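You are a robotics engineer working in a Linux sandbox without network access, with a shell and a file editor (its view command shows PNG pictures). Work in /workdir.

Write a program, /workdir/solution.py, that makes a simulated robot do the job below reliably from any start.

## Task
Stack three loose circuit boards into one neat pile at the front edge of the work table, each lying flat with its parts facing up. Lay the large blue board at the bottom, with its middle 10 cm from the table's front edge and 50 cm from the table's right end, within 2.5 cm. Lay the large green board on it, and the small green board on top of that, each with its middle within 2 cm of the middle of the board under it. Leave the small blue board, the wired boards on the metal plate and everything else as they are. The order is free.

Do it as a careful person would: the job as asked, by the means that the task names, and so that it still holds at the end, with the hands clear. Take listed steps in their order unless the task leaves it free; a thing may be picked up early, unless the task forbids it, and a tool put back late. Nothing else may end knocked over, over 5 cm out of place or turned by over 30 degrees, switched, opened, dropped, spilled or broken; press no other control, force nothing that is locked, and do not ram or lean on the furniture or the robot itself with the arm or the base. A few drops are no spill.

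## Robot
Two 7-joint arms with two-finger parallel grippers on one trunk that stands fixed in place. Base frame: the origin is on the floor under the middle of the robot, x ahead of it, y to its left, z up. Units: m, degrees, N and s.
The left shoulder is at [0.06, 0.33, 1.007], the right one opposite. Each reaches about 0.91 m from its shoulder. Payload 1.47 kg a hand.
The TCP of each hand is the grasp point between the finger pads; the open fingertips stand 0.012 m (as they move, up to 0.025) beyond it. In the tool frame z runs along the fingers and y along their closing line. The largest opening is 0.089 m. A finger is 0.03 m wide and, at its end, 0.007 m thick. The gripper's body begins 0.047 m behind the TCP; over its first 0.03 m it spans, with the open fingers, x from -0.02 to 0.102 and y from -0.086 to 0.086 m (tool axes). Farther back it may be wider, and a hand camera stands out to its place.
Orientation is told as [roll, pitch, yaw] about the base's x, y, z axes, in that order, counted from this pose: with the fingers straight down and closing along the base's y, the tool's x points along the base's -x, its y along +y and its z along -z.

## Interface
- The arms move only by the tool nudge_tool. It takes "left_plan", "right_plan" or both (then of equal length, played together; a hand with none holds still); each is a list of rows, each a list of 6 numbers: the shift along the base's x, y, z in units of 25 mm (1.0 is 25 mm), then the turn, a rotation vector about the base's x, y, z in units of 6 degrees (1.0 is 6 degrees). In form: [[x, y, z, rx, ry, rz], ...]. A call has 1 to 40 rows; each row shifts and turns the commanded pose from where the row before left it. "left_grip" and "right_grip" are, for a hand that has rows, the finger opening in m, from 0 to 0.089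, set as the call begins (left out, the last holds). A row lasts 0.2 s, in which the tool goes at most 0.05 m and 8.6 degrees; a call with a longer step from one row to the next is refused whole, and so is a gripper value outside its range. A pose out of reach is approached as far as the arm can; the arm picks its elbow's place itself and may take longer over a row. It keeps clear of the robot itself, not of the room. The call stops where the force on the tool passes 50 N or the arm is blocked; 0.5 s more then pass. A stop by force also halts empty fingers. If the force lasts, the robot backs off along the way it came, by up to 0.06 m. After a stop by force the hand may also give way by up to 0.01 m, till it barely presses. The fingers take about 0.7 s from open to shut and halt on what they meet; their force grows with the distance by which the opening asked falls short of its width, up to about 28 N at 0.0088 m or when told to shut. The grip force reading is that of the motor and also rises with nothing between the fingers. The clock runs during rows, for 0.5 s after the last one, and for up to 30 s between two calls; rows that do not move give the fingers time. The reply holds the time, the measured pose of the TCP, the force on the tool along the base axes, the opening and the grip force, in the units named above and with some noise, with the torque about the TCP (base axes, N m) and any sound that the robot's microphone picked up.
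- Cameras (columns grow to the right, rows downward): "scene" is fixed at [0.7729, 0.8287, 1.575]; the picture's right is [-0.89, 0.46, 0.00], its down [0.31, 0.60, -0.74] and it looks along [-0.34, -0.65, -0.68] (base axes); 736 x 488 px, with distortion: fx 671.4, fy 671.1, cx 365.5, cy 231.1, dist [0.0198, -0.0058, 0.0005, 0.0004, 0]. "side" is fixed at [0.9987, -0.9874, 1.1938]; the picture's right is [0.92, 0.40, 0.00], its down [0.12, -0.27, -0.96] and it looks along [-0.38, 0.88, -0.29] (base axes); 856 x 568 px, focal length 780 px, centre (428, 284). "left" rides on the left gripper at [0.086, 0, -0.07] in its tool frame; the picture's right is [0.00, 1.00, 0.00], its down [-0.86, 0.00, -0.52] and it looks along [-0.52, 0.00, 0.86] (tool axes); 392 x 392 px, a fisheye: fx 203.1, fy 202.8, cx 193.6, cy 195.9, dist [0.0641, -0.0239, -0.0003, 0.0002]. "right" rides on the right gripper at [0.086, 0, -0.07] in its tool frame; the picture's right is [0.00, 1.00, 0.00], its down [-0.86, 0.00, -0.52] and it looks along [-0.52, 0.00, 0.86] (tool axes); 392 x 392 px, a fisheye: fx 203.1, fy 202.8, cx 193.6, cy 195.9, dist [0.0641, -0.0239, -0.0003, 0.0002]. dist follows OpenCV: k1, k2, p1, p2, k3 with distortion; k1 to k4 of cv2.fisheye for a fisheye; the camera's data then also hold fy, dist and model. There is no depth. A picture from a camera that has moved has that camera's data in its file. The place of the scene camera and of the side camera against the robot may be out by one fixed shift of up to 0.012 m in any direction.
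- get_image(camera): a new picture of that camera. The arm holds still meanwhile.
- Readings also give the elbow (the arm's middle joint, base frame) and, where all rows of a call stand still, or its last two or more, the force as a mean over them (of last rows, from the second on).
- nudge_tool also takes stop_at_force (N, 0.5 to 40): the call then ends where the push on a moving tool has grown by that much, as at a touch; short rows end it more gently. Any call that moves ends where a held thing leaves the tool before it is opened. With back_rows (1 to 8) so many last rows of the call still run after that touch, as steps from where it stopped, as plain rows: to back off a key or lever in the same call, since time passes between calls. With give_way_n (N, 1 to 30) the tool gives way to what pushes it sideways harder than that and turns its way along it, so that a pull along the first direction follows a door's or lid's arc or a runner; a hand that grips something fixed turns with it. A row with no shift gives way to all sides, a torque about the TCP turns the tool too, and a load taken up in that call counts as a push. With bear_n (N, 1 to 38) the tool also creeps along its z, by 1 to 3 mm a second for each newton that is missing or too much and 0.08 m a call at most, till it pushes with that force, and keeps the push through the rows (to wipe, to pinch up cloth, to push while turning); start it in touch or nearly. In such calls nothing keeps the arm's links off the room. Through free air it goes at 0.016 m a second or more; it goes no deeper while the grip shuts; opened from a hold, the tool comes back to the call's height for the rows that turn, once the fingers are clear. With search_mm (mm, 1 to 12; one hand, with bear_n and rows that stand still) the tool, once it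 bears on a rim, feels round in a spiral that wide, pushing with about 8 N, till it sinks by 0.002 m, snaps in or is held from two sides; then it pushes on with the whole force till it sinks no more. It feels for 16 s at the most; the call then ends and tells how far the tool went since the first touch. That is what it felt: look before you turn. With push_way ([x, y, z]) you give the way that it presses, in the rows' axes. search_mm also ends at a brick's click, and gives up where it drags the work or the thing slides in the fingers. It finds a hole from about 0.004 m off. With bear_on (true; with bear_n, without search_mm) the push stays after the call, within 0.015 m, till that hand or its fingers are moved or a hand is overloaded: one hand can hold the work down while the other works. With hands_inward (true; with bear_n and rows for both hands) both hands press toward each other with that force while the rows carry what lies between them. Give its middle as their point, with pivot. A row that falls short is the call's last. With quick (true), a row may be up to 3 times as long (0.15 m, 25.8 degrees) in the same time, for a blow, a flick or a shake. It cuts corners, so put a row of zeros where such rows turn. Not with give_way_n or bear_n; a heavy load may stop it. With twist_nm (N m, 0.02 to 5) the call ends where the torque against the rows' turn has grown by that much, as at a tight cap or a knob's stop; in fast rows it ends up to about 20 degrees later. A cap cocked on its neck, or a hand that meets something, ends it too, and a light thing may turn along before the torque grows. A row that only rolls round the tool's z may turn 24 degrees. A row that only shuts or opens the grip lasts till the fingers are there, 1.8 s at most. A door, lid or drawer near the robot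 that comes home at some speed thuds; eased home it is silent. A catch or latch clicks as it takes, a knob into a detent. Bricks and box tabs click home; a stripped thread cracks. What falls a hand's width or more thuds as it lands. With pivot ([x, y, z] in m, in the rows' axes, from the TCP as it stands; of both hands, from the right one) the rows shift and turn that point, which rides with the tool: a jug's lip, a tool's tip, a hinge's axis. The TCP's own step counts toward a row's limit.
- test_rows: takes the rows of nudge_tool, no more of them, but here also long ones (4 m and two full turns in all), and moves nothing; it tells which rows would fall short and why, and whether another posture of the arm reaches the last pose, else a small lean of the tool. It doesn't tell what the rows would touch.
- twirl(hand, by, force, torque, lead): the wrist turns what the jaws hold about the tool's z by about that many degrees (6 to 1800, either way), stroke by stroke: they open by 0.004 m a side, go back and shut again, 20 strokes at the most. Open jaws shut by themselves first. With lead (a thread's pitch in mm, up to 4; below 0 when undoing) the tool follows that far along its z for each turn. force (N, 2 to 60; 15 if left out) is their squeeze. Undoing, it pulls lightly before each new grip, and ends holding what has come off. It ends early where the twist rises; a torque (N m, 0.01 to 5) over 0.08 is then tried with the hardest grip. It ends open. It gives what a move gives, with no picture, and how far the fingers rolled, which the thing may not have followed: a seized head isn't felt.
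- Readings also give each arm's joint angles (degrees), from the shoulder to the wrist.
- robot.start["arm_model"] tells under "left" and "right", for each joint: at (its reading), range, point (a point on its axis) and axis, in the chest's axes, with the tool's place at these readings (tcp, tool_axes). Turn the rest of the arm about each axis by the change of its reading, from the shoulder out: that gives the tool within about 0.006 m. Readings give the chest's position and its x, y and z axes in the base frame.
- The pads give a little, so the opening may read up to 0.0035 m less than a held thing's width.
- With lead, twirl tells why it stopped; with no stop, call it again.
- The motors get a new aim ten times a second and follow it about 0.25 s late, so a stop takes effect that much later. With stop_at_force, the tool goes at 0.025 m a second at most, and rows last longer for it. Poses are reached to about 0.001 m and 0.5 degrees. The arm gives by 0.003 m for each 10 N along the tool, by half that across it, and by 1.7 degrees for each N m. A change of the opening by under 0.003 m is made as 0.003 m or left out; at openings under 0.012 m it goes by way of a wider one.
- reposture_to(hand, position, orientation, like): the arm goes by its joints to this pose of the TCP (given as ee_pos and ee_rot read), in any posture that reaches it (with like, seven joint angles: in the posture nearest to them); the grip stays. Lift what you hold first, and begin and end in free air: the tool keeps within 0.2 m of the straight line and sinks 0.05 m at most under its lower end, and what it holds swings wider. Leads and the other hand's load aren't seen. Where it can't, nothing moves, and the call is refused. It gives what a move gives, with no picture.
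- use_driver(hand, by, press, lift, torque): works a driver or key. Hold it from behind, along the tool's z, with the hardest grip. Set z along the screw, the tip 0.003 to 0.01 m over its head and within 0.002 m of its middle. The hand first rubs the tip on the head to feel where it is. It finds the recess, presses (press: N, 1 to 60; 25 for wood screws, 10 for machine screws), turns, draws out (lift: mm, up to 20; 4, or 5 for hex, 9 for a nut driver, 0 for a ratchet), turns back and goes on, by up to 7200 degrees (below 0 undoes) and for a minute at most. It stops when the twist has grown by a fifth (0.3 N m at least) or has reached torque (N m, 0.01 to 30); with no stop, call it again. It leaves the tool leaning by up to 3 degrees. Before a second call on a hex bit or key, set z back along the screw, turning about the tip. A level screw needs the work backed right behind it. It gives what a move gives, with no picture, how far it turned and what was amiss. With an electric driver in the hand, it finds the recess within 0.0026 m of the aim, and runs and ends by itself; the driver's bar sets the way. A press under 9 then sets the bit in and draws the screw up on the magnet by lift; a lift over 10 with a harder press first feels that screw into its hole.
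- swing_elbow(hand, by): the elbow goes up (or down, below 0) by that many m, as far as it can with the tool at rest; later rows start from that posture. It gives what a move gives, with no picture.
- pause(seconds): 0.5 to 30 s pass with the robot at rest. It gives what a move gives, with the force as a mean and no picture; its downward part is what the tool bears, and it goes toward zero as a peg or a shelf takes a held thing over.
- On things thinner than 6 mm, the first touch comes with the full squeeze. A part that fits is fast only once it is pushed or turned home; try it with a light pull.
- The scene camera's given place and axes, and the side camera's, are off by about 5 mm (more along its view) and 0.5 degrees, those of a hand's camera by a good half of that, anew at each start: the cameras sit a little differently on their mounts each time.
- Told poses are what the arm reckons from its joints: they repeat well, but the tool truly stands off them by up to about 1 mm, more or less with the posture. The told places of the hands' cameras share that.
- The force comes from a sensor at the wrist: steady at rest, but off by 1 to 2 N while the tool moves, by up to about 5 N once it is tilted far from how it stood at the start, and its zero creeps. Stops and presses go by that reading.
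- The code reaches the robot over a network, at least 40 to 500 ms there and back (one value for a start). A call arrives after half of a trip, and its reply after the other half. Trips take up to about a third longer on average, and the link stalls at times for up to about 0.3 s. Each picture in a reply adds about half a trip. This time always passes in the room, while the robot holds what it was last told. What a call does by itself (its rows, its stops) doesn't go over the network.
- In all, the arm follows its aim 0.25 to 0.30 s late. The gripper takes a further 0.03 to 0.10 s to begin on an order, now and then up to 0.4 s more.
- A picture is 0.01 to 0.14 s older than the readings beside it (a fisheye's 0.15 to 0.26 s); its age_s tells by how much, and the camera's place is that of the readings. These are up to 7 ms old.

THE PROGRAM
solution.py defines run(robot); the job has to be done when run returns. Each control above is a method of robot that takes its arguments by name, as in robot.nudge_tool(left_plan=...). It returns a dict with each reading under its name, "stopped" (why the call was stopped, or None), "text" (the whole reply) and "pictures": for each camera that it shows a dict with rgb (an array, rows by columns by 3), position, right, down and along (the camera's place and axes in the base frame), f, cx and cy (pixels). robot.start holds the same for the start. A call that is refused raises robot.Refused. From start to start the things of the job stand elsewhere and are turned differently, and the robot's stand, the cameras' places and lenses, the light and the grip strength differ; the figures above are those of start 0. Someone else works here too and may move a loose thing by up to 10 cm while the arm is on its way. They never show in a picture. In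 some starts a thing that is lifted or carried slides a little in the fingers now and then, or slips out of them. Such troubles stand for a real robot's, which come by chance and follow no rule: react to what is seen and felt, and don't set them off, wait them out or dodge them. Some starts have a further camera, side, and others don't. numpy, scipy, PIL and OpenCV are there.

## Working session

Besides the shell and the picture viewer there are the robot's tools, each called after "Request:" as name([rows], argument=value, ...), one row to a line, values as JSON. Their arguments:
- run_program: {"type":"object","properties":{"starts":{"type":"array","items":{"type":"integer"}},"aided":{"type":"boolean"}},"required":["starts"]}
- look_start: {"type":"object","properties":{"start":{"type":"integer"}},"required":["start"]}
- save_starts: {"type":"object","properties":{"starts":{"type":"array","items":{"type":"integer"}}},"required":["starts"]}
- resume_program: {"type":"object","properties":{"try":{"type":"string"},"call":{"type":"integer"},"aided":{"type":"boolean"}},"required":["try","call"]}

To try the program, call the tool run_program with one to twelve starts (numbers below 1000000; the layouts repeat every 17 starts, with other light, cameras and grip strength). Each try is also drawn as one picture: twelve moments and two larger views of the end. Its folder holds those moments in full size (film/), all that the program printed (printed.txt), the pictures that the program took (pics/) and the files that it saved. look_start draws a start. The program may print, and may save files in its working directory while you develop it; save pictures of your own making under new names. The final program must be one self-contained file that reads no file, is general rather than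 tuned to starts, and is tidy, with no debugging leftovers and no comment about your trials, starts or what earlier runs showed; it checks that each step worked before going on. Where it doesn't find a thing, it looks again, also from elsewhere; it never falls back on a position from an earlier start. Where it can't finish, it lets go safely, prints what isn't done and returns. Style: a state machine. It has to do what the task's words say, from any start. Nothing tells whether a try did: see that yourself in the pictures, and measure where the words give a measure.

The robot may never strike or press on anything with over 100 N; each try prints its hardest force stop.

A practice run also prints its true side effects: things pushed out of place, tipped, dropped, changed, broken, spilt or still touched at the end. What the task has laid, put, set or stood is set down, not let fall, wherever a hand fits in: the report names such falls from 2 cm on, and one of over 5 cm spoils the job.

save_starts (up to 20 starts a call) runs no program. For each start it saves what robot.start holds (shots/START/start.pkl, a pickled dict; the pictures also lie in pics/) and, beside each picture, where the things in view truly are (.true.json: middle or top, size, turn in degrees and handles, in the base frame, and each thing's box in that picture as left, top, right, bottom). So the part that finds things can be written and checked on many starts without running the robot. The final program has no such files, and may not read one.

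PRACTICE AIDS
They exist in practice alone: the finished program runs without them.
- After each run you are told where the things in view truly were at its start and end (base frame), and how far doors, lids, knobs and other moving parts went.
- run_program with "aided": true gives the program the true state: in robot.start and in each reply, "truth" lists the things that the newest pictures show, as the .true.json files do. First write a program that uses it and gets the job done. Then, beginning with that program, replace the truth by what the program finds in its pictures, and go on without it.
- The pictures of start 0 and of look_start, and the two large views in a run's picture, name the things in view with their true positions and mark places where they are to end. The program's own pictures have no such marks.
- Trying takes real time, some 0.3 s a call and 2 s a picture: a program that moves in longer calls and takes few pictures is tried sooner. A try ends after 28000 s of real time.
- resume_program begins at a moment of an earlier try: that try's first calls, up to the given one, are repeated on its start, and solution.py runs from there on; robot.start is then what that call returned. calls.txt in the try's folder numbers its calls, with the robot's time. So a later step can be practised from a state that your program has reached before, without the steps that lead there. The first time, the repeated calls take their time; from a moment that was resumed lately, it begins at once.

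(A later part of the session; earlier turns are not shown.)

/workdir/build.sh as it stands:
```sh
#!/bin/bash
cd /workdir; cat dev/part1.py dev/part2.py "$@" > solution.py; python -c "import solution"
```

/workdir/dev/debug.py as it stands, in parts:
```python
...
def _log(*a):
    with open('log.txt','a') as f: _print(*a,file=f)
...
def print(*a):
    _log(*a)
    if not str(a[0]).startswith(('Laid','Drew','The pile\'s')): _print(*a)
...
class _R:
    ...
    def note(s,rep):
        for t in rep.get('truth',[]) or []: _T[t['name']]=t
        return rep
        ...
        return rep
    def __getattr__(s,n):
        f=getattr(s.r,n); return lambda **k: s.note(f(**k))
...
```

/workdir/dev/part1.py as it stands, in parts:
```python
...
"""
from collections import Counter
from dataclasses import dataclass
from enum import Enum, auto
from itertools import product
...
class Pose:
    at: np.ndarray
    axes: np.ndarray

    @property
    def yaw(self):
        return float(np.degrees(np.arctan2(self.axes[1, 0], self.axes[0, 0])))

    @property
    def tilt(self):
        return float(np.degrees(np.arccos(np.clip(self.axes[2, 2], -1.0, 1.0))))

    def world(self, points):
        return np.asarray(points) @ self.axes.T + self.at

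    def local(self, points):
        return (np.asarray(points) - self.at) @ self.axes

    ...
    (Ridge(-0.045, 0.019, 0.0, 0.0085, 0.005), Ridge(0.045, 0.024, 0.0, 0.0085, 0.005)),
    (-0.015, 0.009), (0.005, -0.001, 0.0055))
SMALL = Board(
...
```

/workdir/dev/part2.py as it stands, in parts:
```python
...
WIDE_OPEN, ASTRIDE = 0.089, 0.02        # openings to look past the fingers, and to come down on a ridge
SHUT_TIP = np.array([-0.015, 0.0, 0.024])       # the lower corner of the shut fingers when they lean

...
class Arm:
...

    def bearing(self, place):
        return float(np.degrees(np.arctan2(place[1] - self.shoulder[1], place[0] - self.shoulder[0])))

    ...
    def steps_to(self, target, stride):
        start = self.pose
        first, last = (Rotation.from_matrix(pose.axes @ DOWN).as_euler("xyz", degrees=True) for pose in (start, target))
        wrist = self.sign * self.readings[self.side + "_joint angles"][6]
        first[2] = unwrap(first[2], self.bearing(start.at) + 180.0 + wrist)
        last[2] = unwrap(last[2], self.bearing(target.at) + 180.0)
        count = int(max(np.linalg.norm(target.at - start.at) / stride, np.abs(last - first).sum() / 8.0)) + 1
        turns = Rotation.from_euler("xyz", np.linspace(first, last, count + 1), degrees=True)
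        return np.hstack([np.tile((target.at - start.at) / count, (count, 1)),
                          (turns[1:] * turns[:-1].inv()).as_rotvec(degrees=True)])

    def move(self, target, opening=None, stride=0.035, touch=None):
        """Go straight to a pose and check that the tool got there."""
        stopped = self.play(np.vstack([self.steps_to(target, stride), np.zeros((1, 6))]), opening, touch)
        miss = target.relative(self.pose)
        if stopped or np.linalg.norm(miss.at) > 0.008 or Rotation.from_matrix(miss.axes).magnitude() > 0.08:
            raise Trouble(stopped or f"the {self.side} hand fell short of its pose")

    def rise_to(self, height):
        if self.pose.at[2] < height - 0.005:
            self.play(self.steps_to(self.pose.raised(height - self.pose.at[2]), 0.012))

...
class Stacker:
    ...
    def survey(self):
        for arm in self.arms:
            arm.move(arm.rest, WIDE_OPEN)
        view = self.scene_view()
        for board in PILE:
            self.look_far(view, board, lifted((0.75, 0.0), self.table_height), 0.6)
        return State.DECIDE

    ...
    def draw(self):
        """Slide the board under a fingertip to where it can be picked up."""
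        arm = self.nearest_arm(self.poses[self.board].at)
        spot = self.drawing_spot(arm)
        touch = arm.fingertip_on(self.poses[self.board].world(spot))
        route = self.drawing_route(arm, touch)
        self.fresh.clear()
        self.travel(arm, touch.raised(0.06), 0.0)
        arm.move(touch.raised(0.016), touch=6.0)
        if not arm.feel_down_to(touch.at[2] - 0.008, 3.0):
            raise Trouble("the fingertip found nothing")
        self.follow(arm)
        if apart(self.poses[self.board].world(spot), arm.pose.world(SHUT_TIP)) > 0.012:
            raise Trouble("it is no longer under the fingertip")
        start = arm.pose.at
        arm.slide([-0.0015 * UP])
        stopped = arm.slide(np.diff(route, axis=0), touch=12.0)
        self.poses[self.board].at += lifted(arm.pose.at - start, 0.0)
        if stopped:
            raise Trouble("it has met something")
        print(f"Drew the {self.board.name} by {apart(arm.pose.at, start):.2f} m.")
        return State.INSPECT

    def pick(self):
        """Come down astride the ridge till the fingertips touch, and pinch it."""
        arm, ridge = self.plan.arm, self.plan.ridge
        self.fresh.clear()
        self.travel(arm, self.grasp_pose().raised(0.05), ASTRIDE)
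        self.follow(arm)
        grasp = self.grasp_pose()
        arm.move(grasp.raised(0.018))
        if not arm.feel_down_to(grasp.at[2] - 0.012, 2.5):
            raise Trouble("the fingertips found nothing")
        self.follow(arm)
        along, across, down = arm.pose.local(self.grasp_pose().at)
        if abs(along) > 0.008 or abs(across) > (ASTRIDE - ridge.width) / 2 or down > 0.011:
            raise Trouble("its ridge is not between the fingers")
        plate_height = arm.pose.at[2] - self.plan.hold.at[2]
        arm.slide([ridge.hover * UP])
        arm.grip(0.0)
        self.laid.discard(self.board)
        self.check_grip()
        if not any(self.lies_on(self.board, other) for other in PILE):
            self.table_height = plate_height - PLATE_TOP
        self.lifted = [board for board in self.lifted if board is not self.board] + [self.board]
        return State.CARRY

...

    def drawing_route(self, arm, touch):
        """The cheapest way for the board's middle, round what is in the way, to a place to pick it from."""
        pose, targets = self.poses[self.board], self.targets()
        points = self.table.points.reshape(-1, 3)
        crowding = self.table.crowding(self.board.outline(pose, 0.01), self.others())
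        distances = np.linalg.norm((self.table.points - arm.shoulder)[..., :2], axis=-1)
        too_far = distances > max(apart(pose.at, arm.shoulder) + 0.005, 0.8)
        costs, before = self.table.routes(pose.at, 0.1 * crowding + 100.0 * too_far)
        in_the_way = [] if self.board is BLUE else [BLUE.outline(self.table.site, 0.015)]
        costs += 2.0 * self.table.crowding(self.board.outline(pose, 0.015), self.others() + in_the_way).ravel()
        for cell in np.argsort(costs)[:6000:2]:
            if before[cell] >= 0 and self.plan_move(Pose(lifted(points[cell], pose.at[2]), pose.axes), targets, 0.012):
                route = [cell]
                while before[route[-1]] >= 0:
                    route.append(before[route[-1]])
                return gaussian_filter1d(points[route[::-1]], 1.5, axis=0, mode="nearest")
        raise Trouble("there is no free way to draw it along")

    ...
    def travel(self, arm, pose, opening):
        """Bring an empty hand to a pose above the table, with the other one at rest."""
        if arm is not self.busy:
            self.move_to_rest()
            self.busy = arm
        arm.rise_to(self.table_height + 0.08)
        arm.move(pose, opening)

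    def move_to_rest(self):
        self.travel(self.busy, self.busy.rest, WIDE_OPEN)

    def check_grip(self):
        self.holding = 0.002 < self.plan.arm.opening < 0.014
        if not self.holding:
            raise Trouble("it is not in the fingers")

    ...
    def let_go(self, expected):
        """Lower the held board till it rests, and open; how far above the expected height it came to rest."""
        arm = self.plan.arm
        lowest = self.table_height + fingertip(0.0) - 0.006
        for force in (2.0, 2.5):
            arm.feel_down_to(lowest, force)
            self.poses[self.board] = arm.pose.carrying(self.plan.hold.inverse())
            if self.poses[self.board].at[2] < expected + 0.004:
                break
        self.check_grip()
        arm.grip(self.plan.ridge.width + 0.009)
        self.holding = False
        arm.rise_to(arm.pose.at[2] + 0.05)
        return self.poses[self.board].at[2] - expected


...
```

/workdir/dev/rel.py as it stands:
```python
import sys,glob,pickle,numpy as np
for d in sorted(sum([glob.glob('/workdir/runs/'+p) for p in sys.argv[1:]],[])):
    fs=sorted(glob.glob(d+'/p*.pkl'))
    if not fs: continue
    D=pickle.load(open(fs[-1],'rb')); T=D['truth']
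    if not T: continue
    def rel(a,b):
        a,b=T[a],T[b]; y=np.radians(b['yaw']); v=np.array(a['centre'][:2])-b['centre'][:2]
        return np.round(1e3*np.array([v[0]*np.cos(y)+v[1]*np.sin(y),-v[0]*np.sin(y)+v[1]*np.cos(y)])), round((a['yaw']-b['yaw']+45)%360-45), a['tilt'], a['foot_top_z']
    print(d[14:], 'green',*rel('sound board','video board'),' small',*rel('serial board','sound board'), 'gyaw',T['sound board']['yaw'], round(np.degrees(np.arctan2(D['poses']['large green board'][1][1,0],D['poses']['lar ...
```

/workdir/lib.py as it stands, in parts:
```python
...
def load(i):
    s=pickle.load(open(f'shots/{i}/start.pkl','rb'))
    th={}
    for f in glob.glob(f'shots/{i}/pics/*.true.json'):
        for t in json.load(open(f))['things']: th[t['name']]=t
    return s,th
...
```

```bash
cd /workdir && cat > dev/lay.py <<'E'
import json,pickle,glob,numpy as np
for s in range(17):
    T={}
    for f in glob.glob(f'/workdir/shots/{s}/pics/*.true.json'):
        for t in json.load(open(f))['things']: T[t['name']]=t
    S=pickle.load(open(f'/workdir/shots/{s}/start.pkl','rb'))
    tb=T['work table']['centre']
    print(s,'goal',np.round([tb[0]-.344,tb[1]-.35],2),*[(T[n]['centre'][:2],round(T[n]['yaw'])) if n in T else None for n in('video board','sound board','serial board')],
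      'L',np.round(S['left_ee_pos'],2),[round(v) for v in S['left_joint angles']],'R',np.round(S['right_ee_pos'],2),[round(v) for v in S['right_joint angles']], round(S['chest position'][2],3))
print(S['arm_model']['left']['range'],S['arm_model']['right']['range'])
E
python dev/lay.py; grep -E '^ +[0-9.]+ l ' runs/008_start10/log.txt | head -24 | cut -c1-190
```

```text
0 goal [0.65 0.05] ([0.716, 0.29], 121) ([0.722, -0.168], -107) ([0.8, -0.02], -80) L [0.34 0.62 0.98] [-43, -14, -3, 128, -1, 65, 134] R [ 0.42 -0.19  1.06] [82, -30, -48, 119, -22, 82, -139] 1.007
1 goal [0.7 0. ] ([0.756, 0.256], -87) ([0.718, -0.24], 96) ([0.85, -0.07], -80) L [0.44 0.68 1.02] [-39, 7, -3, 100, 0, 73, 137] R [ 0.43 -0.16  1.01] [83, -22, -51, 122, -17, 73, -141] 1.007
2 goal [ 0.7  -0.05] ([0.734, 0.193], -150) ([0.78, -0.267], -17) ([0.865, -0.059], 78) L [0.46 0.66 1.03] [-27, 8, -14, 98, 2, 75, 139] R [ 0.42 -0.26  1.02] [88, -48, -56, 127, -38, 86, -133] 1.007
3 goal [ 0.6  -0.05] ([0.677, 0.135], 72) ([0.688, -0.308], 93) ([0.788, -0.127], 158) L [0.61 0.14 0.97] [-23, 32, 56, 88, -27, 74, -144] R [ 0.52 -0.34  0.95] [93, -33, -82, 118, -35, 70, -154] 1.007
4 goal [ 0.6  -0.05] ([0.668, 0.185], -113) ([0.659, -0.303], 7) ([0.75, -0.101], 72) L [0.47 0.64 1.02] [-35, 7, -3, 100, 0, 73, 142] R [ 0.5  -0.26  0.95] [92, -22, -75, 123, -24, 64, -152] 1.007
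5 goal [ 0.65 -0.05] ([0.715, 0.148], -60) ([0.673, -0.326], -58) ([0.811, -0.11], -109) L [0.48 0.63 1.02] [-24, 8, -13, 99, 2, 74, 143] R [ 0.6  -0.28  0.98] [-57, 40, 83, 96, -40, 81, -148] 1.007
6 goal [0.65 0.  ] ([0.748, 0.203], 163) ([0.726, -0.301], 51) ([0.806, -0.062], -129) L [0.46 0.66 0.98] [-36, 8, -4, 105, 1, 67, 140] R [ 0.5  -0.31  0.96] [88, -28, -76, 123, -30, 68, -153] 1.007
7 goal [ 0.6  -0.05] ([0.636, 0.182], 44) ([0.649, -0.293], -48) ([0.751, -0.04], 35) L [0.44 0.15 1.05] [40, -12, -13, 115, -3, 77, -152] R [ 0.59 -0.26  0.96] [-54, 42, 82, 98, -42, 79, -145] 1.007
8 goal [0.65 0.  ] ([0.683, 0.219], -31) ([0.684, -0.215], 125) ([0.819, -0.044], 103) L [0.43 0.16 1.05] [40, -14, -14, 117, -4, 77, -153] R [ 0.44 -0.15  1.02] [83, -18, -51, 120, -15, 72, -142] 1.007
9 goal [0.65 0.  ] ([0.689, 0.232], 86) ([0.669, -0.264], 99) ([0.8, -0.07], -80) L [0.45 0.67 1.02] [-38, 8, -3, 100, 0, 73, 138] R [ 0.57 -0.33  1.01] [110, -41, -88, 100, -41, 84, -152] 1.007
10 goal [0.65 0.05] ([0.719, 0.242], 147) ([0.666, -0.173], 167) ([0.8, -0.02], -80) L [0.47 0.25 0.97] [89, -29, -68, 125, -28, 69, -146] R [ 0.45 -0.12  0.98] [40, -7, -11, 122, -2, 65, -151] 1.007
11 goal [0.65 0.05] ([0.726, 0.264], -35) ([0.715, -0.24], 26) ([0.8, -0.02], -80) L [0.35 0.61 1.06] [-53, -16, 8, 118, 2, 77, 134] R [ 0.44 -0.15  1.02] [83, -20, -51, 121, -16, 73, -141] 1.007
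12 goal [0.7 0. ] ([0.734, 0.225], 72) ([0.739, -0.212], 151) ([0.867, -0.046], -174) L [0.44 0.68 0.99] [-39, 8, -4, 104, 1, 68, 137] R [ 0.44 -0.15  1.01] [83, -19, -51, 122, -16, 71, -141] 1.007
13 goal [0.6 0. ] ([0.657, 0.208], -126) ([0.623, -0.258], -102) ([0.761, -0.043], 1) L [0.44 0.15 1.03] [40, -12, -13, 119, -3, 72, -152] R [ 0.41 -0.22  1.06] [78, -36, -45, 123, -25, 84, -139] 1.007
14 goal [0.7 0. ] ([0.762, 0.221], 87) ([0.768, -0.268], -93) ([0.853, -0.003], 89) L [0.45 0.67 1.02] [-39, 8, -3, 100, 0, 73, 138] R [ 0.42 -0.2   1.05] [81, -31, -48, 122, -23, 81, -138] 1.007
15 goal [0.6  0.05] ([0.658, 0.265], -122) ([0.643, -0.2], 36) ([0.756, 0.06], 179) L [0.34 0.62 1.04] [-55, -15, 8, 121, 2, 74, 132] R [ 0.44 -0.15  1.04] [83, -20, -50, 118, -16, 76, -141] 1.007
16 goal [0.6 0. ] ([0.63, 0.229], 154) ([0.633, -0.258], -172) ([0.754, -0.012], -94) L [0.49 0.21 0.96] [107, -34, -78, 119, -36, 72, -136] R [ 0.43 -0.17  1.01] [82, -25, -51, 124, -20, 73, -140] 1.007
[[-175.0, 175.0], [-116.0, 118.0], [-175.0, 175.0], [-3.0, 181.0], [-175.0, 175.0], [-95.0, 178.0], [-175.0, 175.0]] [[-175.0, 175.0], [-116.0, 118.0], [-175.0, 175.0], [-3.0, 181.0], [-175.0, 175.0], [-95.0, 178.0], [-175.0, 175.0]]
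    5.4 l 24 [0.4402, 0.401, 0.9875] [0.2, 0.1, -179.8] [0.2, -0.1, 0.5] 0.0887 [36, -23, -41, 130, -16, 68, 3] 
    14.9 l 14 [0.6503, 0.2529, 0.864] [0.0, 0.1, 82.3] [-0.1, 0.1, 0.2] 0.0 [33, 34, -31, 93, 20, 59, -103] 
    20.6 l 24 [0.6502, 0.2528, 0.8646] [0.0, 0.1, -97.4] [0.3, 0.1, -0.2] 0.0 [53, 48, -62, 91, 45, 69, 64] 
    23.8 l 12 [0.4405, 0.3993, 0.9862] [-0.2, -0.3, -179.9] [0.0, -0.1, 0.2] 0.0887 [112, 27, -130, 130, 22, 70, -29] 
    38.2 l 8 [0.5998, 0.2506, 0.9552] [0.0, 12.1, -179.9] [0.1, 0.2, 0.0] 0.0887 [74, 18, -70, 114, 20, 49, -5] 
    40.6 l 8 [0.4394, 0.4001, 0.9869] [-0.2, 0.0, 179.9] [0.3, 0.0, 0.1] 0.0887 [114, 27, -132, 130, 21, 70, -28] 
    49.7 l 9 [0.6396, 0.2534, 0.8646] [0.3, 31.1, 172.4] [0.1, 0.3, -0.2] 0.0887 [145, -22, -141, 124, -53, 11, 40] 
    53.2 l 14 [0.756, 0.2103, 0.8288] [0.1, 0.0, -122.5] [0.2, -0.1, 0.5] 0.0203 [173, -66, -138, 46, -39, 78, 80] 
    54.5 l 2 [0.7527, 0.2113, 0.8018] [0.0, -0.1, -122.6] [0.1, 0.0, 0.1] 0.0203 [172, -67, -138, 50, -40, 74, 81] 
    58.6 l 31 [0.7533, 0.2111, 0.7877] [0.0, -0.1, -122.6] [0.0, 0.0, 0.8] 0.0203 [172, -68, -138, 50, -40, 73, 82] stopped in row 17 (left hand): the force on the tool changed by as much as
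    59.5 l 1 [0.7531, 0.2111, 0.7886] [0.0, -0.1, -122.6] [-0.2, -0.1, 0.2] 0.0203 [172, -68, -138, 50, -40, 73, 82] 
    60.7 l 1 [0.7531, 0.2111, 0.7886] [0.0, -0.1, -122.6] [0.1, -0.2, 0.2] 0.0051 [172, -68, -138, 50, -40, 73, 81] 
    61.9 l 3 [0.7539, 0.2114, 0.8093] [0.0, -0.1, -122.6] [0.4, -0.2, -0.5] 0.0051 [172, -67, -137, 49, -40, 75, 81] 
    63.9 l 6 [0.7274, 0.1499, 0.8103] [-0.1, 0.0, -128.1] [0.0, -0.1, -0.6] 0.0051 [173, -64, -135, 57, -42, 73, 83] 
    65.6 l 9 [0.7073, 0.0907, 0.8098] [-0.1, 0.0, -106.8] [-0.1, -0.4, 0.2] 0.0 [175, -68, -126, 56, -51, 76, 113] stopped in row 5 (left hand): the held thing left the tool; the commanded p
    67.2 l 5 [0.7075, 0.0908, 0.8576] [0.0, 0.0, -106.9] [0.2, -0.4, -0.3] 0.0 [175, -66, -121, 53, -52, 82, 112] 
    71.2 l 17 [0.5922, 0.137, 0.8955] [0.0, 31.3, 160.3] [0.1, 0.4, -0.1] 0.0887 [123, -46, -98, 125, -83, 39, 55] 
    75.4 l 15 [0.7225, 0.1273, 0.8329] [0.0, -0.1, -121.0] [0.1, 0.0, 0.1] 0.0203 [172, -68, -121, 54, -54, 81, 95] 
    76.6 l 2 [0.7202, 0.1283, 0.7995] [-0.1, -0.1, -121.1] [0.2, 0.1, -0.1] 0.0203 [171, -70, -122, 56, -55, 77, 96] 
    80.6 l 30 [0.7205, 0.1281, 0.7852] [0.0, -0.1, -121.1] [-0.1, -0.1, 0.4] 0.0203 [170, -71, -122, 57, -56, 76, 97] stopped in row 17 (left hand): the force on the tool changed by as much 
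    83.0 l 7 [0.7204, 0.1284, 0.8591] [0.0, -0.2, -121.1] [0.1, -0.3, -0.2] 0.0203 [172, -66, -119, 53, -54, 83, 95] 
    86.6 l 15 [0.6079, 0.1797, 0.8675] [-0.1, 31.0, 164.4] [-0.1, 0.3, 0.0] 0.0887 [122, -46, -103, 124, -86, 36, 57] 
    88.3 l 3 [0.6341, 0.2326, 0.8673] [0.2, 30.9, 170.5] [0.0, 0.2, -0.2] 0.0887 [120, -47, -105, 121, -86, 37, 56] 
    91.8 l 14 [0.7474, 0.188, 0.8315] [0.1, 0.0, -121.5] [0.1, -0.2, 0.1] 0.0196 [169, -70, -121, 48, -55, 82, 88] 
```

```bash
cd /workdir && cat > dev/joints.py <<'E'
import sys,glob,re,numpy as np
for d in sorted(sum([glob.glob('/workdir/runs/'+p) for p in sys.argv[1:]],[])):
    J={'l':[],'r':[]}
    for line in open(d+'/log.txt'):
        m=re.match(r' +[0-9.]+ ([lr]) \d+ .*\] [0-9.]+ (\[[-0-9, ]+\])',line)
        if m: J[m[1]].append(eval(m[2]))
    print(d[14:],*[f"{k} {np.min(v,0).tolist()} {np.max(v,0).tolist()}".replace(' ','') for k,v in J.items()])
E
python dev/joints.py '007*' '008*'; grep -c "fell short" runs/00[78]*/log.txt | grep -v ':0'
```

```text
007_start1 l[-14,-18,-22,51,-12,9,-83][42,62,16,131,22,72,109] r[-3,-22,-38,43,-14,-18,-90][40,69,7,137,21,78,114]
007_start14 l[-14,-18,-23,40,-11,9,-83][31,64,17,131,12,78,84] r[0,-22,-38,35,-14,-11,-91][47,73,12,131,24,80,77]
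007_start2 l[-4,-21,-33,42,-12,9,-88][39,64,7,131,21,76,82] r[3,-25,-46,43,-19,-10,-94][42,74,12,131,31,74,73]
007_start3 l[-54,-22,8,79,-32,0,-70][11,47,51,144,15,67,97] r[-2,-24,-42,44,-17,-6,-93][39,64,17,142,21,81,110]
007_start4 l[-13,-18,-21,50,-7,-2,-86][32,61,14,153,10,72,86] r[3,-23,-40,48,-16,-11,-92][46,62,4,142,16,73,114]
007_start5 l[-3,-20,-32,72,-11,7,-87][55,53,8,131,28,67,112] r[-152,-73,50,43,-21,5,-100][-69,27,154,138,92,83,74]
007_start6 l[-13,-18,-29,75,-10,6,-84][53,51,15,131,25,66,110] r[1,-23,-40,45,-16,-6,-93][35,64,9,131,26,74,74]
007_start7 l[2,-21,-36,86,-14,1,-91][42,42,-2,143,19,68,84] r[-153,-73,50,47,-22,1,-99][-68,27,161,144,104,82,75]
008_start10 l[33,-86,-141,46,-103,11,-103][176,48,-31,130,45,104,138] r[-28,-17,-12,47,-34,-8,-81][23,64,41,136,5,74,90]
008_start11 l[-15,-18,-30,80,-11,4,-84][49,47,15,131,24,66,104] r[-3,-21,-38,44,-14,-9,-90][48,64,6,131,21,74,119]
008_start12 l[-14,-18,-25,65,-11,8,-83][31,54,17,131,10,67,84] r[-2,-21,-37,45,-18,-14,-90][34,77,19,131,23,74,77]
008_start13 l[2,-22,-38,64,-14,2,-90][46,54,-2,140,23,68,82] r[-9,-21,-37,44,-24,-13,-91][47,64,24,149,11,77,120]
008_start15 l[-16,-18,-16,51,-17,-7,-87][24,62,22,142,8,72,89] r[-6,-22,-38,56,-14,1,-92][37,57,16,143,10,71,84]
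008_start16 l[44,-26,-141,63,-20,4,-105][125,68,-40,143,54,78,98] r[1,-24,-43,47,-17,-6,-93][63,64,6,158,44,77,84]
008_start8 l[2,-21,-44,82,-14,4,-90][62,52,-1,134,38,68,102] r[-2,-22,-37,44,-14,-9,-91][38,63,18,135,17,74,79]
008_start9 l[-14,-18,-23,81,-8,2,-86][33,44,13,134,11,66,85] r[8,-26,-47,45,-20,-9,-94][52,63,4,151,25,74,111]
```

View /workdir/start0/pics/000_side.png

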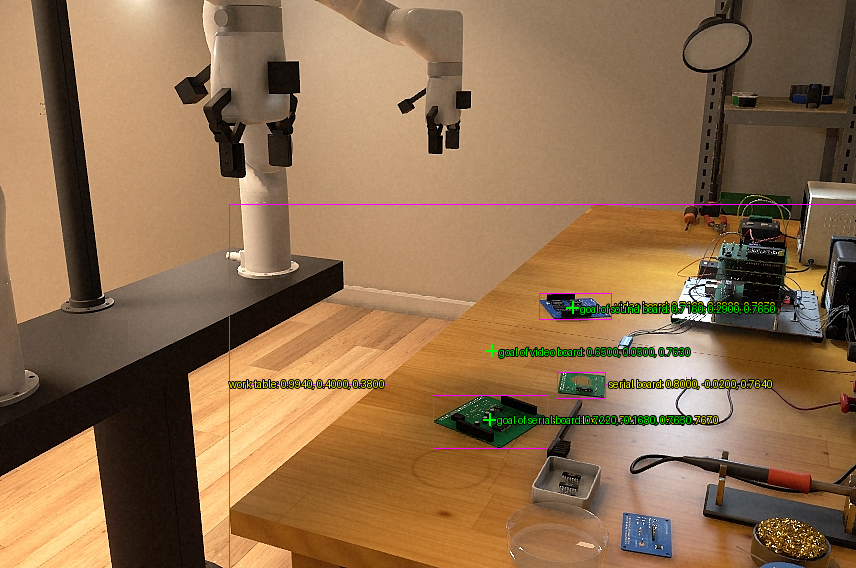

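View /workdir/start0/pics/000_scene.png

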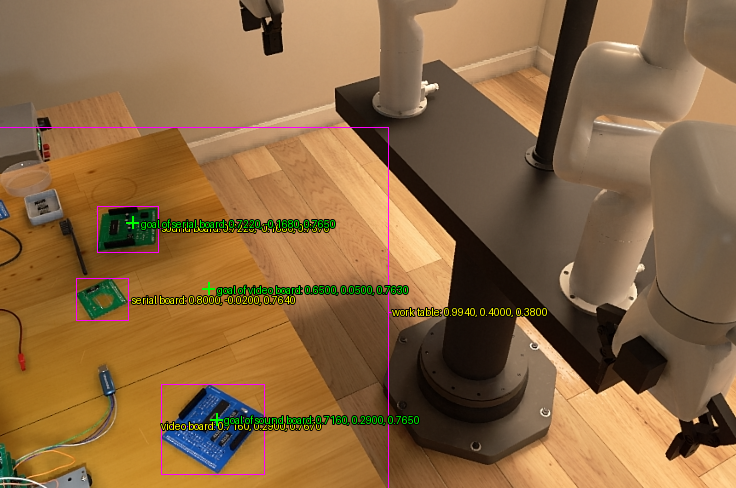

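```bash
cd /workdir && python - <<'E'
p='dev/part1.py'; s=open(p).read()
s=s.replace("(0.005, -0.001, 0.0055))","(0.004, -0.002, 0.0055))")
open(p,'w').write(s)
p='dev/part2.py'; s=open(p).read()
s=s.replace('''SHUT_TIP = np''','''EASY_POSTURE = [0.0, -18.0, 0.0, 131.0, 0.0, 67.0, 0.0]
SHUT_TIP = np''')
s=s.replace('''    def bearing(self, place):
''','''    @property
    def joints(self):
        return self.readings[self.side + "_joint angles"]

    def bearing(self, place):
''',1)
s=s.replace('''self.sign * self.readings[self.side + "_joint angles"][6]''','''self.sign * self.joints[6]''')
s=s.replace('''    def rise_to(self, height):
''','''    def go_to_rest(self):
        """Go back off the table, and there unwind a shoulder that has turned far round."""
        self.move(self.rest, WIDE_OPEN)
        if abs(self.joints[2]) > 30.0:
            with suppress(self.robot.Refused):
                self.readings = self.robot.reposture_to(
                    hand=self.side, position=self.readings[self.side + "_ee_pos"],
                    orientation=self.readings[self.side + "_ee_rot"], like=EASY_POSTURE)

    def rise_to(self, height):
''',1)
s=s.replace('''            arm.move(arm.rest, WIDE_OPEN)
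        view''','''            arm.go_to_rest()
        view''')
s=s.replace('''        self.travel(self.busy, self.busy.rest, WIDE_OPEN)
''','''        self.busy.rise_to(self.table_height + 0.08)
        self.busy.go_to_rest()
''')
s=s.replace('''            if self.poses[self.board].at[2] < expected + 0.004:
                break
        self.check_grip()
''','''            self.check_grip()
            if self.poses[self.board].at[2] < expected + 0.004:
                break
''')
s=s.replace("self.drawing_route(arm, touch)","self.drawing_route(arm)").replace("def drawing_route(self, arm, touch)","def drawing_route(self, arm)")
open(p,'w').write(s)
p='dev/part1.py'; s=open(p).read()
s=s.replace("from collections import Counter\n","from collections import Counter\nfrom contextlib import suppress\n")
open(p,'w').write(s)
p='dev/debug.py'; s=open(p).read()
s=s.replace('''    def __getattr__(s,n):''','''    def reposture_to(s,**k):
        h=k['hand']
        try: rep=s.note(s.r.reposture_to(**k))
        except s.Refused as e: _log('  reposture refused',e); raise
        _log('   ',round(rep['time_s'],1),h[0],0,rep[h+'_ee_pos'],rep[h+'_ee_rot'],rep[h+'_ft_force'],rep[h+'_width'],[round(v) for v in rep[h+'_joint angles']],'REPOSTURE',(rep['stopped'] or '')[:120]); return rep
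    def __getattr__(s,n):''')
open(p,'w').write(s)
E
./build.sh dev/debug.py; python -c "print([(s,s%17) for s in (107,109,112,118,102,103,104,105)])"
```

```text
[(107, 5), (109, 7), (112, 10), (118, 16), (102, 0), (103, 1), (104, 2), (105, 3)]
```

Request:
run_program(starts=[107,109,112,118,102,103,104,105], aided=true)

```text
start 107: the program ran to its end; ended at 218 s after 118 calls; force stops 0; side effects: none; picture: runs/009_start107/film.png
truly, at the start (base frame, m): video board middle [0.715, 0.148, 0.767], turned -60.0 degrees; work table middle [0.994, 0.3, 0.38], turned -90.0 degrees; sound board middle [0.673, -0.326, 0.767], turned -58.0 degrees; serial board middle [0.811, -0.11, 0.764], turned -109.0 degrees; flux brush middle [0.818, -0.26, 0.766], turned -90.0 degrees; dead logic chip middle [0.845, -0.37, 0.768], turned -95.0 degrees; dead logic chip middle [0.847, -0.39, 0.768], turned -89.0 degrees; scrap tray middle [0.845, -0.39, 0.77], turned -90.0 degrees; dead logic chip middle [0.849, -0.41, 0.768], turned -83.0 degrees; glass dish middle [0.86, -0.49, 0.772], turned -90.0 degrees
truly, at the end (base frame, m): video board middle [0.648, -0.053, 0.767], turned 0.0 degrees; work table middle [0.994, 0.3, 0.38], turned -90.0 degrees; sound board middle [0.647, -0.053, 0.779], turned 0.0 degrees; serial board middle [0.649, -0.055, 0.786], turned -89.0 degrees
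CARRY, large green board: it is not in the fingers
PICK, large green board: it is no longer where it was
The three boards are stacked.

start 109: the program ran to its end; ended at 175 s after 99 calls; force stops 0; side effects: none; picture: runs/009_start109/film.png
truly, at the start (base frame, m): video board middle [0.636, 0.182, 0.767], turned 44.0 degrees; work table middle [0.944, 0.3, 0.38], turned -90.0 degrees; sound board middle [0.649, -0.293, 0.767], turned -48.0 degrees; serial board middle [0.751, -0.04, 0.764], turned 35.0 degrees; flux brush middle [0.768, -0.26, 0.766], turned -90.0 degrees; dead logic chip middle [0.795, -0.37, 0.768], turned -95.0 degrees; scrap tray middle [0.795, -0.39, 0.77], turned -90.0 degrees; dead logic chip middle [0.797, -0.39, 0.768], turned -89.0 degrees; dead logic chip middle [0.799, -0.41, 0.768], turned -83.0 degrees; glass dish middle [0.81, -0.49, 0.772], turned -90.0 degrees
truly, at the end (base frame, m): video board middle [0.6, -0.054, 0.767], turned 0.0 degrees; work table middle [0.944, 0.3, 0.38], turned -90.0 degrees; sound board middle [0.603, -0.055, 0.779], turned 0.0 degrees; serial board middle [0.609, -0.055, 0.786], turned 90.0 degrees; flux brush middle [0.768, -0.26, 0.766], turned -90.0 degrees; dead logic chip middle [0.795, -0.37, 0.768], turned -95.0 degrees; scrap tray middle [0.795, -0.39, 0.77], turned -90.0 degrees; dead logic chip middle [0.797, -0.39, 0.768], turned -89.0 degrees; dead logic chip middle [0.799, -0.41, 0.768], turned -83.0 degrees; glass dish middle [0.81, -0.49, 0.772], turned -90.0 degrees
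CALIBRATE, large blue board: it has moved between two looks
The three boards are stacked.

start 112: the program ran to its end; ended at 182 s after 104 calls; force stops 0; side effects: none; picture: runs/009_start112/film.png
truly, at the start (base frame, m): video board middle [0.719, 0.242, 0.767], turned 147.0 degrees; work table middle [0.994, 0.4, 0.38], turned -90.0 degrees; sound board middle [0.666, -0.173, 0.767], turned 167.0 degrees; serial board middle [0.8, -0.02, 0.764], turned -80.0 degrees; flux brush middle [0.819, -0.16, 0.766], turned -90.0 degrees; dead logic chip middle [0.845, -0.27, 0.768], turned -95.0 degrees; scrap tray middle [0.845, -0.29, 0.77], turned -90.0 degrees; dead logic chip middle [0.847, -0.29, 0.768], turned -89.0 degrees; dead logic chip middle [0.849, -0.31, 0.768], turned -83.0 degrees
truly, at the end (base frame, m): video board middle [0.649, 0.05, 0.767], turned -180.0 degrees; work table middle [0.994, 0.4, 0.38], turned -90.0 degrees; sound board middle [0.652, 0.05, 0.779], turned 180.0 degrees; serial board middle [0.649, 0.054, 0.786], turned -91.0 degrees
PICK, large blue board: it is no longer where it was
The three boards are stacked.

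start 118: the program ran to its end; ended at 180 s after 105 calls; force stops 0; side effects: none; picture: runs/009_start118/film.png
truly, at the start (base frame, m): video board middle [0.63, 0.229, 0.767], turned 154.0 degrees; work table middle [0.944, 0.35, 0.38], turned -90.0 degrees; sound board middle [0.633, -0.258, 0.767], turned -172.0 degrees; serial board middle [0.754, -0.012, 0.764], turned -94.0 degrees; flux brush middle [0.768, -0.21, 0.766], turned -90.0 degrees
truly, at the end (base frame, m): video board middle [0.596, 0.0, 0.767], turned -179.0 degrees; work table middle [0.944, 0.35, 0.38], turned -90.0 degrees; sound board middle [0.596, 0.002, 0.779], turned -180.0 degrees; serial board middle [0.595, 0.009, 0.786], turned -90.0 degrees; dead logic chip middle [0.799, -0.36, 0.768], turned -83.0 degrees; scrap tray middle [0.795, -0.34, 0.77], turned -90.0 degrees; dead logic chip middle [0.797, -0.34, 0.768], turned -89.0 degrees; flux brush middle [0.768, -0.21, 0.766], turned -90.0 degrees; glass dish middle [0.81, -0.44, 0.772], turned -90.0 degrees
CARRY, large green board: it is not in the fingers
The three boards are stacked.

start 102: the program ran to its end; ended at 282 s after 160 calls; force stops 0; side effects: none; picture: runs/009_start102/film.png
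truly, at the start (base frame, m): video board middle [0.716, 0.29, 0.767], turned 121.0 degrees; work table middle [0.994, 0.4, 0.38], turned -90.0 degrees; sound board middle [0.722, -0.168, 0.767], turned -107.0 degrees; serial board middle [0.8, -0.02, 0.764], turned -80.0 degrees
truly, at the end (base frame, m): video board middle [0.651, 0.048, 0.767], turned 179.0 degrees; work table middle [0.994, 0.4, 0.38], turned -90.0 degrees; sound board middle [0.651, 0.048, 0.779], turned 180.0 degrees; serial board middle [0.648, 0.05, 0.786], turned -90.0 degrees
CARRY, large blue board: it is not in the fingers
CARRY, large blue board: it is not in the fingers
CARRY, large blue board: it is not in the fingers
PICK, large blue board: it is no longer where it was
CARRY, large blue board: it is not in the fingers
CARRY, large blue board: it is not in the fingers
The three boards are stacked.

start 103: the program ran to its end; ended at 167 s after 94 calls; force stops 0; side effects: none; picture: runs/009_start103/film.png
truly, at the start (base frame, m): video board middle [0.756, 0.256, 0.767], turned -87.0 degrees; work table middle [1.044, 0.35, 0.38], turned -90.0 degrees; sound board middle [0.718, -0.24, 0.767], turned 96.0 degrees; serial board middle [0.85, -0.07, 0.764], turned -80.0 degrees; flux brush middle [0.868, -0.21, 0.766], turned -90.0 degrees; scrap tray middle [0.895, -0.34, 0.77], turned -90.0 degrees; glass dish middle [0.91, -0.44, 0.772], turned -90.0 degrees; adapter board middle [0.98, -0.38, 0.765], turned -82.0 degrees
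truly, at the end (base frame, m): video board middle [0.698, -0.001, 0.767], turned 0.0 degrees; work table middle [1.044, 0.35, 0.38], turned -90.0 degrees; sound board middle [0.697, -0.004, 0.779], turned 0.0 degrees; serial board middle [0.701, -0.004, 0.786], turned -179.0 degrees
The three boards are stacked.

start 104: the program ran to its end; ended at 223 s after 130 calls; force stops 0; side effects: none; picture: runs/009_start104/film.png
truly, at the start (base frame, m): video board middle [0.734, 0.193, 0.767], turned -150.0 degrees; work table middle [1.044, 0.3, 0.38], turned -90.0 degrees; sound board middle [0.78, -0.267, 0.767], turned -17.0 degrees; serial board middle [0.865, -0.059, 0.764], turned 78.0 degrees
truly, at the end (base frame, m): video board middle [0.702, -0.056, 0.767], turned 1.0 degrees; work table middle [1.044, 0.3, 0.38], turned -90.0 degrees; sound board middle [0.704, -0.06, 0.779], turned 1.0 degrees; serial board middle [0.708, -0.063, 0.786], turned 90.0 degrees
truly, parts that move: voltage dial turns from 0 (shut) to 270 (open) degrees: 0 at the start, 0 to 0 on the way, 0 at the end
CARRY, large blue board: the left hand fell short of its pose
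The three boards are stacked.

start 105: the program ran to its end; ended at 166 s after 96 calls; force stops 0; side effects: none; picture: runs/009_start105/film.png
truly, at the start (base frame, m): video board middle [0.677, 0.135, 0.767], turned 72.0 degrees; work table middle [0.944, 0.3, 0.38], turned -90.0 degrees; sound board middle [0.688, -0.308, 0.767], turned 93.0 degrees; serial board middle [0.788, -0.127, 0.764], turned 158.0 degrees; flux brush middle [0.768, -0.26, 0.766], turned -90.0 degrees; dead logic chip middle [0.795, -0.37, 0.768], turned -95.0 degrees; dead logic chip middle [0.797, -0.39, 0.768], turned -89.0 degrees; scrap tray middle [0.795, -0.39, 0.77], turned -90.0 degrees; dead logic chip middle [0.799, -0.41, 0.768], turned -83.0 degrees; glass dish middle [0.81, -0.49, 0.772], turned -90.0 degrees; debug probe middle [0.778, 0.046, 0.764], turned -90.0 degrees; adapter board middle [0.88, -0.43, 0.765], turned -82.0 degrees; orange jumper wire middle [0.859, 0.2, 0.849]; cream debug wire middle [0.836, 0.131, 0.782]; green debug wire middle [0.84, 0.128, 0.785]; blue debug wire middle [0.839, 0.13, 0.78]
truly, at the end (base frame, m): video board middle [0.6, -0.051, 0.767], turned 0.0 degrees; work table middle [0.944, 0.3, 0.38], turned -90.0 degrees; sound board middle [0.6, -0.051, 0.779], turned 0.0 degrees; serial board middle [0.602, -0.052, 0.786], turned -179.0 degrees; flux brush middle [0.768, -0.26, 0.766], turned -90.0 degrees; dead logic chip middle [0.795, -0.37, 0.768], turned -95.0 degrees; scrap tray middle [0.795, -0.39, 0.77], turned -90.0 degrees; dead logic chip middle [0.797, -0.39, 0.768], turned -89.0 degrees; dead logic chip middle [0.799, -0.41, 0.768], turned -83.0 degrees; glass dish middle [0.81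, -0.49, 0.772], turned -90.0 degrees
The three boards are stacked.
```

```bash
cd /workdir && python dev/rel.py '009*' | cut -c1-110; python dev/joints.py '009*'; grep -h REPOST runs/009*/log.txt | cut -c1-150 | head -20; grep -B8 -A14 "fell short" runs/009_start104/log.txt | cut -c1-200
```

```text
009_start102 green [ 0. -0.] 1 0 [0.772, 0.786]  small [ 3. -2.] 90 0 [0.782, 0.789] gyaw 180.0 179 syaw -90.0
009_start103 green [-1. -3.] 0 0 [0.772, 0.786]  small [4. 0.] 181 0 [0.782, 0.789] gyaw 0.0 0 syaw -179.0 -18
009_start104 green [ 2. -4.] 0 0 [0.772, 0.786]  small [ 4. -3.] 89 0 [0.782, 0.789] gyaw 1.0 1 syaw 90.0 91
009_start105 green [0. 0.] 0 0 [0.772, 0.786]  small [ 2. -1.] 181 0 [0.782, 0.789] gyaw 0.0 1 syaw -179.0 -17
009_start107 green [-1.  0.] 0 0 [0.772, 0.786]  small [ 2. -2.] 271 0 [0.782, 0.789] gyaw 0.0 0 syaw -89.0 -9
009_start109 green [ 3. -1.] 0 0 [0.772, 0.786]  small [6. 0.] 90 0 [0.782, 0.789] gyaw 0.0 0 syaw 90.0 90
009_start112 green [-3.  0.] 0 0 [0.772, 0.786]  small [ 3. -4.] 89 0 [0.782, 0.789] gyaw 180.0 180 syaw -91.0
009_start118 green [-0. -2.] -1 0 [0.772, 0.786]  small [ 1. -7.] 90 0 [0.782, 0.789] gyaw -180.0 -180 syaw -9
009_start102 l[-6,-19,-29,50,-10,4,-89][37,62,7,132,25,76,105] r[-37,-22,-38,44,-37,-8,-77][32,66,34,131,8,75,126]
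009_start103 l[-14,-18,-25,51,-11,7,-83][44,62,16,131,22,71,109] r[-36,-27,-49,46,-37,-8,-78][46,69,31,131,7,75,123]
009_start104 l[-4,-20,-34,18,-16,-15,-88][40,76,17,131,18,86,118] r[-34,-22,-38,38,-36,-9,-80][32,76,41,131,7,80,88]
009_start105 l[-8,-19,-27,81,-9,5,-86][35,46,12,132,13,67,84] r[-136,-18,-6,41,-30,-5,-82][21,68,133,141,7,78,122]
009_start107 l[-4,-26,-48,72,-21,7,-94][47,50,4,131,27,70,119] r[-33,-26,-47,44,-36,-6,-83][44,64,43,140,7,75,90]
009_start109 l[-11,-20,-34,87,-18,1,-91][36,43,22,143,9,67,85] r[-33,-23,-40,47,-46,-11,-84][34,62,47,144,7,74,90]
009_start112 l[-15,-18,-22,48,-10,0,-84][36,63,17,144,21,76,107] r[-44,-20,-1,43,-53,-7,-77][19,66,51,135,11,77,93]
009_start118 l[-5,-19,-26,67,-9,1,-89][44,54,4,147,21,67,111] r[-30,-22,-39,44,-27,-7,-87][34,63,26,147,6,74,124]
    12.7 r 0 [0.4406, -0.4006, 0.988] [-0.1, 0.0, -180.0] [0.0, 0.0, 0.0] 0.0888 [-4, -17, -6, 130, -2, 66, -9] REPOSTURE 
    12.7 r 0 [0.44, -0.3993, 0.9873] [-0.1, 0.2, -179.9] [0.1, -0.3, 0.2] 0.0888 [-4, -17, -6, 131, -2, 66, -9] REPOSTURE 
    12.6 r 0 [0.4399, -0.3999, 0.9869] [0.1, 0.0, -179.9] [0.2, -0.1, -0.1] 0.0889 [-4, -17, -6, 131, -2, 66, -9] REPOSTURE 
    26.9 l 0 [0.4401, 0.4011, 0.9862] [0.0, 0.0, 180.0] [-0.1, 0.0, 0.3] 0.0889 [-4, -17, -6, 131, -2, 66, -9] REPOSTURE 
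    142.9 l 0 [0.4408, 0.4008, 0.987] [0.2, 0.1, -179.9] [-0.9, 0.1, -0.4] 0.0889 [-4, -17, -6, 131, -2, 66, -9] REPOSTURE 
    14.5 r 0 [0.439, -0.3992, 0.9881] [0.3, -0.1, 180.0] [0.4, 0.0, 0.1] 0.0888 [-4, -17, -6, 131, -2, 66, -8] REPOSTURE 
    12.9 r 0 [0.4393, -0.3987, 0.987] [0.0, 0.1, 180.0] [-0.1, -0.3, -0.1] 0.0888 [-3, -17, -6, 131, -2, 66, -8] REPOSTURE 
    28.7 l 0 [0.4388, 0.401, 0.9866] [0.0, -0.2, 179.9] [-0.1, 0.1, 0.1] 0.0888 [-4, -17, -6, 131, -2, 66, -9] REPOSTURE 
    93.1 l 0 [0.4392, 0.4011, 0.9875] [0.4, 0.4, 180.0] [0.3, 0.1, 0.4] 0.0888 [-4, -17, -6, 131, -2, 66, -9] REPOSTURE 
    12.5 r 0 [0.4392, -0.4003, 0.9872] [0.1, 0.3, -179.9] [0.0, -0.1, 0.1] 0.0889 [-4, -17, -6, 131, -2, 66, -9] REPOSTURE 
    38.5 l 0 [0.4395, 0.4006, 0.9866] [0.2, 0.0, 179.9] [-0.1, 0.0, -0.3] 0.0889 [-4, -17, -6, 131, -2, 66, -9] REPOSTURE 
    12.4 r 0 [0.4408, -0.3989, 0.9879] [-0.3, -0.1, -179.9] [0.0, 0.3, 0.0] 0.0889 [-4, -17, -6, 130, -2, 66, -9] REPOSTURE 
    71.8 l 2 [0.7507, 0.1999, 0.8084] [0.2, 0.0, 119.4] [-0.3, 0.0, 0.5] 0.0194 [5, 61, 12, 51, -11, 69, -46] 
    76.8 l 31 [0.7508, 0.2001, 0.7875] [0.3, 0.0, 119.4] [-0.3, 0.0, 0.5] 0.0194 [5, 62, 12, 52, -11, 67, -46] stopped in row 23 (left hand): the force on the tool changed by as much as was asked; the
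    77.7 l 1 [0.7506, 0.1998, 0.7885] [0.2, 0.0, 119.4] [-0.4, -0.1, -0.2] 0.0194 [5, 62, 12, 52, -11, 67, -46] 
    78.7 l 1 [0.7506, 0.1998, 0.7885] [0.2, 0.0, 119.4] [-0.3, -0.4, -0.3] 0.005 [5, 62, 12, 52, -11, 67, -46] 
  [pick l p12 79s] vid [0.708 0.185 0.766] y-151 t0.2 | err [-0. -0.] true t0 z[0.76, 0.773]
    79.9 l 3 [0.7508, 0.2002, 0.81] [0.2, 0.0, 119.4] [-0.7, 0.2, -0.6] 0.005 [5, 61, 12, 51, -11, 70, -46] 
    82.0 l 9 [0.7487, 0.1108, 0.8096] [0.1, 0.1, 112.9] [-0.4, -0.1, -1.1] 0.005 [15, 76, 12, 22, -12, 82, -47] 
  [carry l p13 82s] vid [0.704 0.101 0.784] y-158 t0.1 | err [-0. -0.] true t0 z[0.78, 0.794]
CARRY, large blue board: the left hand fell short of its pose
    87.3 l 34 [0.7492, 0.111, 0.7885] [0.2, 0.0, 112.9] [-0.4, -0.2, 0.4] 0.005 [15, 75, 11, 27, -10, 78, -47] stopped in row 24 (left hand): the force on the tool changed by as much as was asked; the
    88.3 l 1 [0.7492, 0.111, 0.7885] [0.2, 0.0, 112.9] [-0.3, -0.1, -0.1] 0.014 [15, 75, 11, 27, -10, 78, -47] 
    90.0 l 5 [0.747, 0.112, 0.8384] [-0.1, 0.3, 112.9] [-0.4, 0.4, 0.0] 0.014 [16, 76, 9, 18, -9, 86, -48] 
  rest large blue board 0.2 table 0.7583
    90.8 l 2 [0.7469, 0.112, 0.8385] [-0.1, 0.3, 112.9] [-0.3, 0.4, 0.1] 0.014 [16, 76, 9, 18, -9, 86, -48] 
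  [recover l p13 91s] vid [0.704 0.101 0.763] y-158 t0.0 | err [-1. -0.] true t0 z[0.76, 0.773]
    93.7 l 11 [0.629, 0.1277, 0.8734] [0.2, 30.9, 160.4] [-0.1, 0.3, -0.2] 0.0889 [16, 18, 3, 124, -4, 7, 3] 
  [inspect l p14 94s] vid [0.703 0.101 0.763] y-158 t0.0 | err [-2.  0.] true t0 z[0.76, 0.773]
    95.4 l 4 [0.699, 0.0929, 0.8508] [-0.6, 39.9, 159.5] [0.0, 0.3, 0.4] 0.0 [21, 33, -2, 112, -6, -4, 6] 
    97.9 l 3 [0.6983, 0.0927, 0.8076] [-0.1, 40.3, 159.3] [-0.1, 0.4, 0.4] 0.0 [20, 39, -1, 111, -6, -10, 5] 
    102.7 l 25 [0.6988, 0.0921, 0.7905] [-0.1, 40.2, 159.3] [0.2, -0.3, 0.9] 0.0 [20, 41, -1, 110, -5, -12, 5] stopped in row 21 (left hand): the force on the tool changed by as much as was asked; the
    103.6 l 1 [0.6986, 0.0926, 0.7905] [-0.1, 40.4, 159.4] [0.9, 0.3, 2.8] 0.0 [20, 41, -1, 110, -5, -12, 5] 
    106.2 l 10 [0.6892, 0.1365, 0.7906] [0.3, 40.3, 159.6] [-0.1, -0.9, 3.9] 0.0 [11, 38, 4, 116, -9, -14, 3] 
Drew the large blue board by 0.05 m.
```

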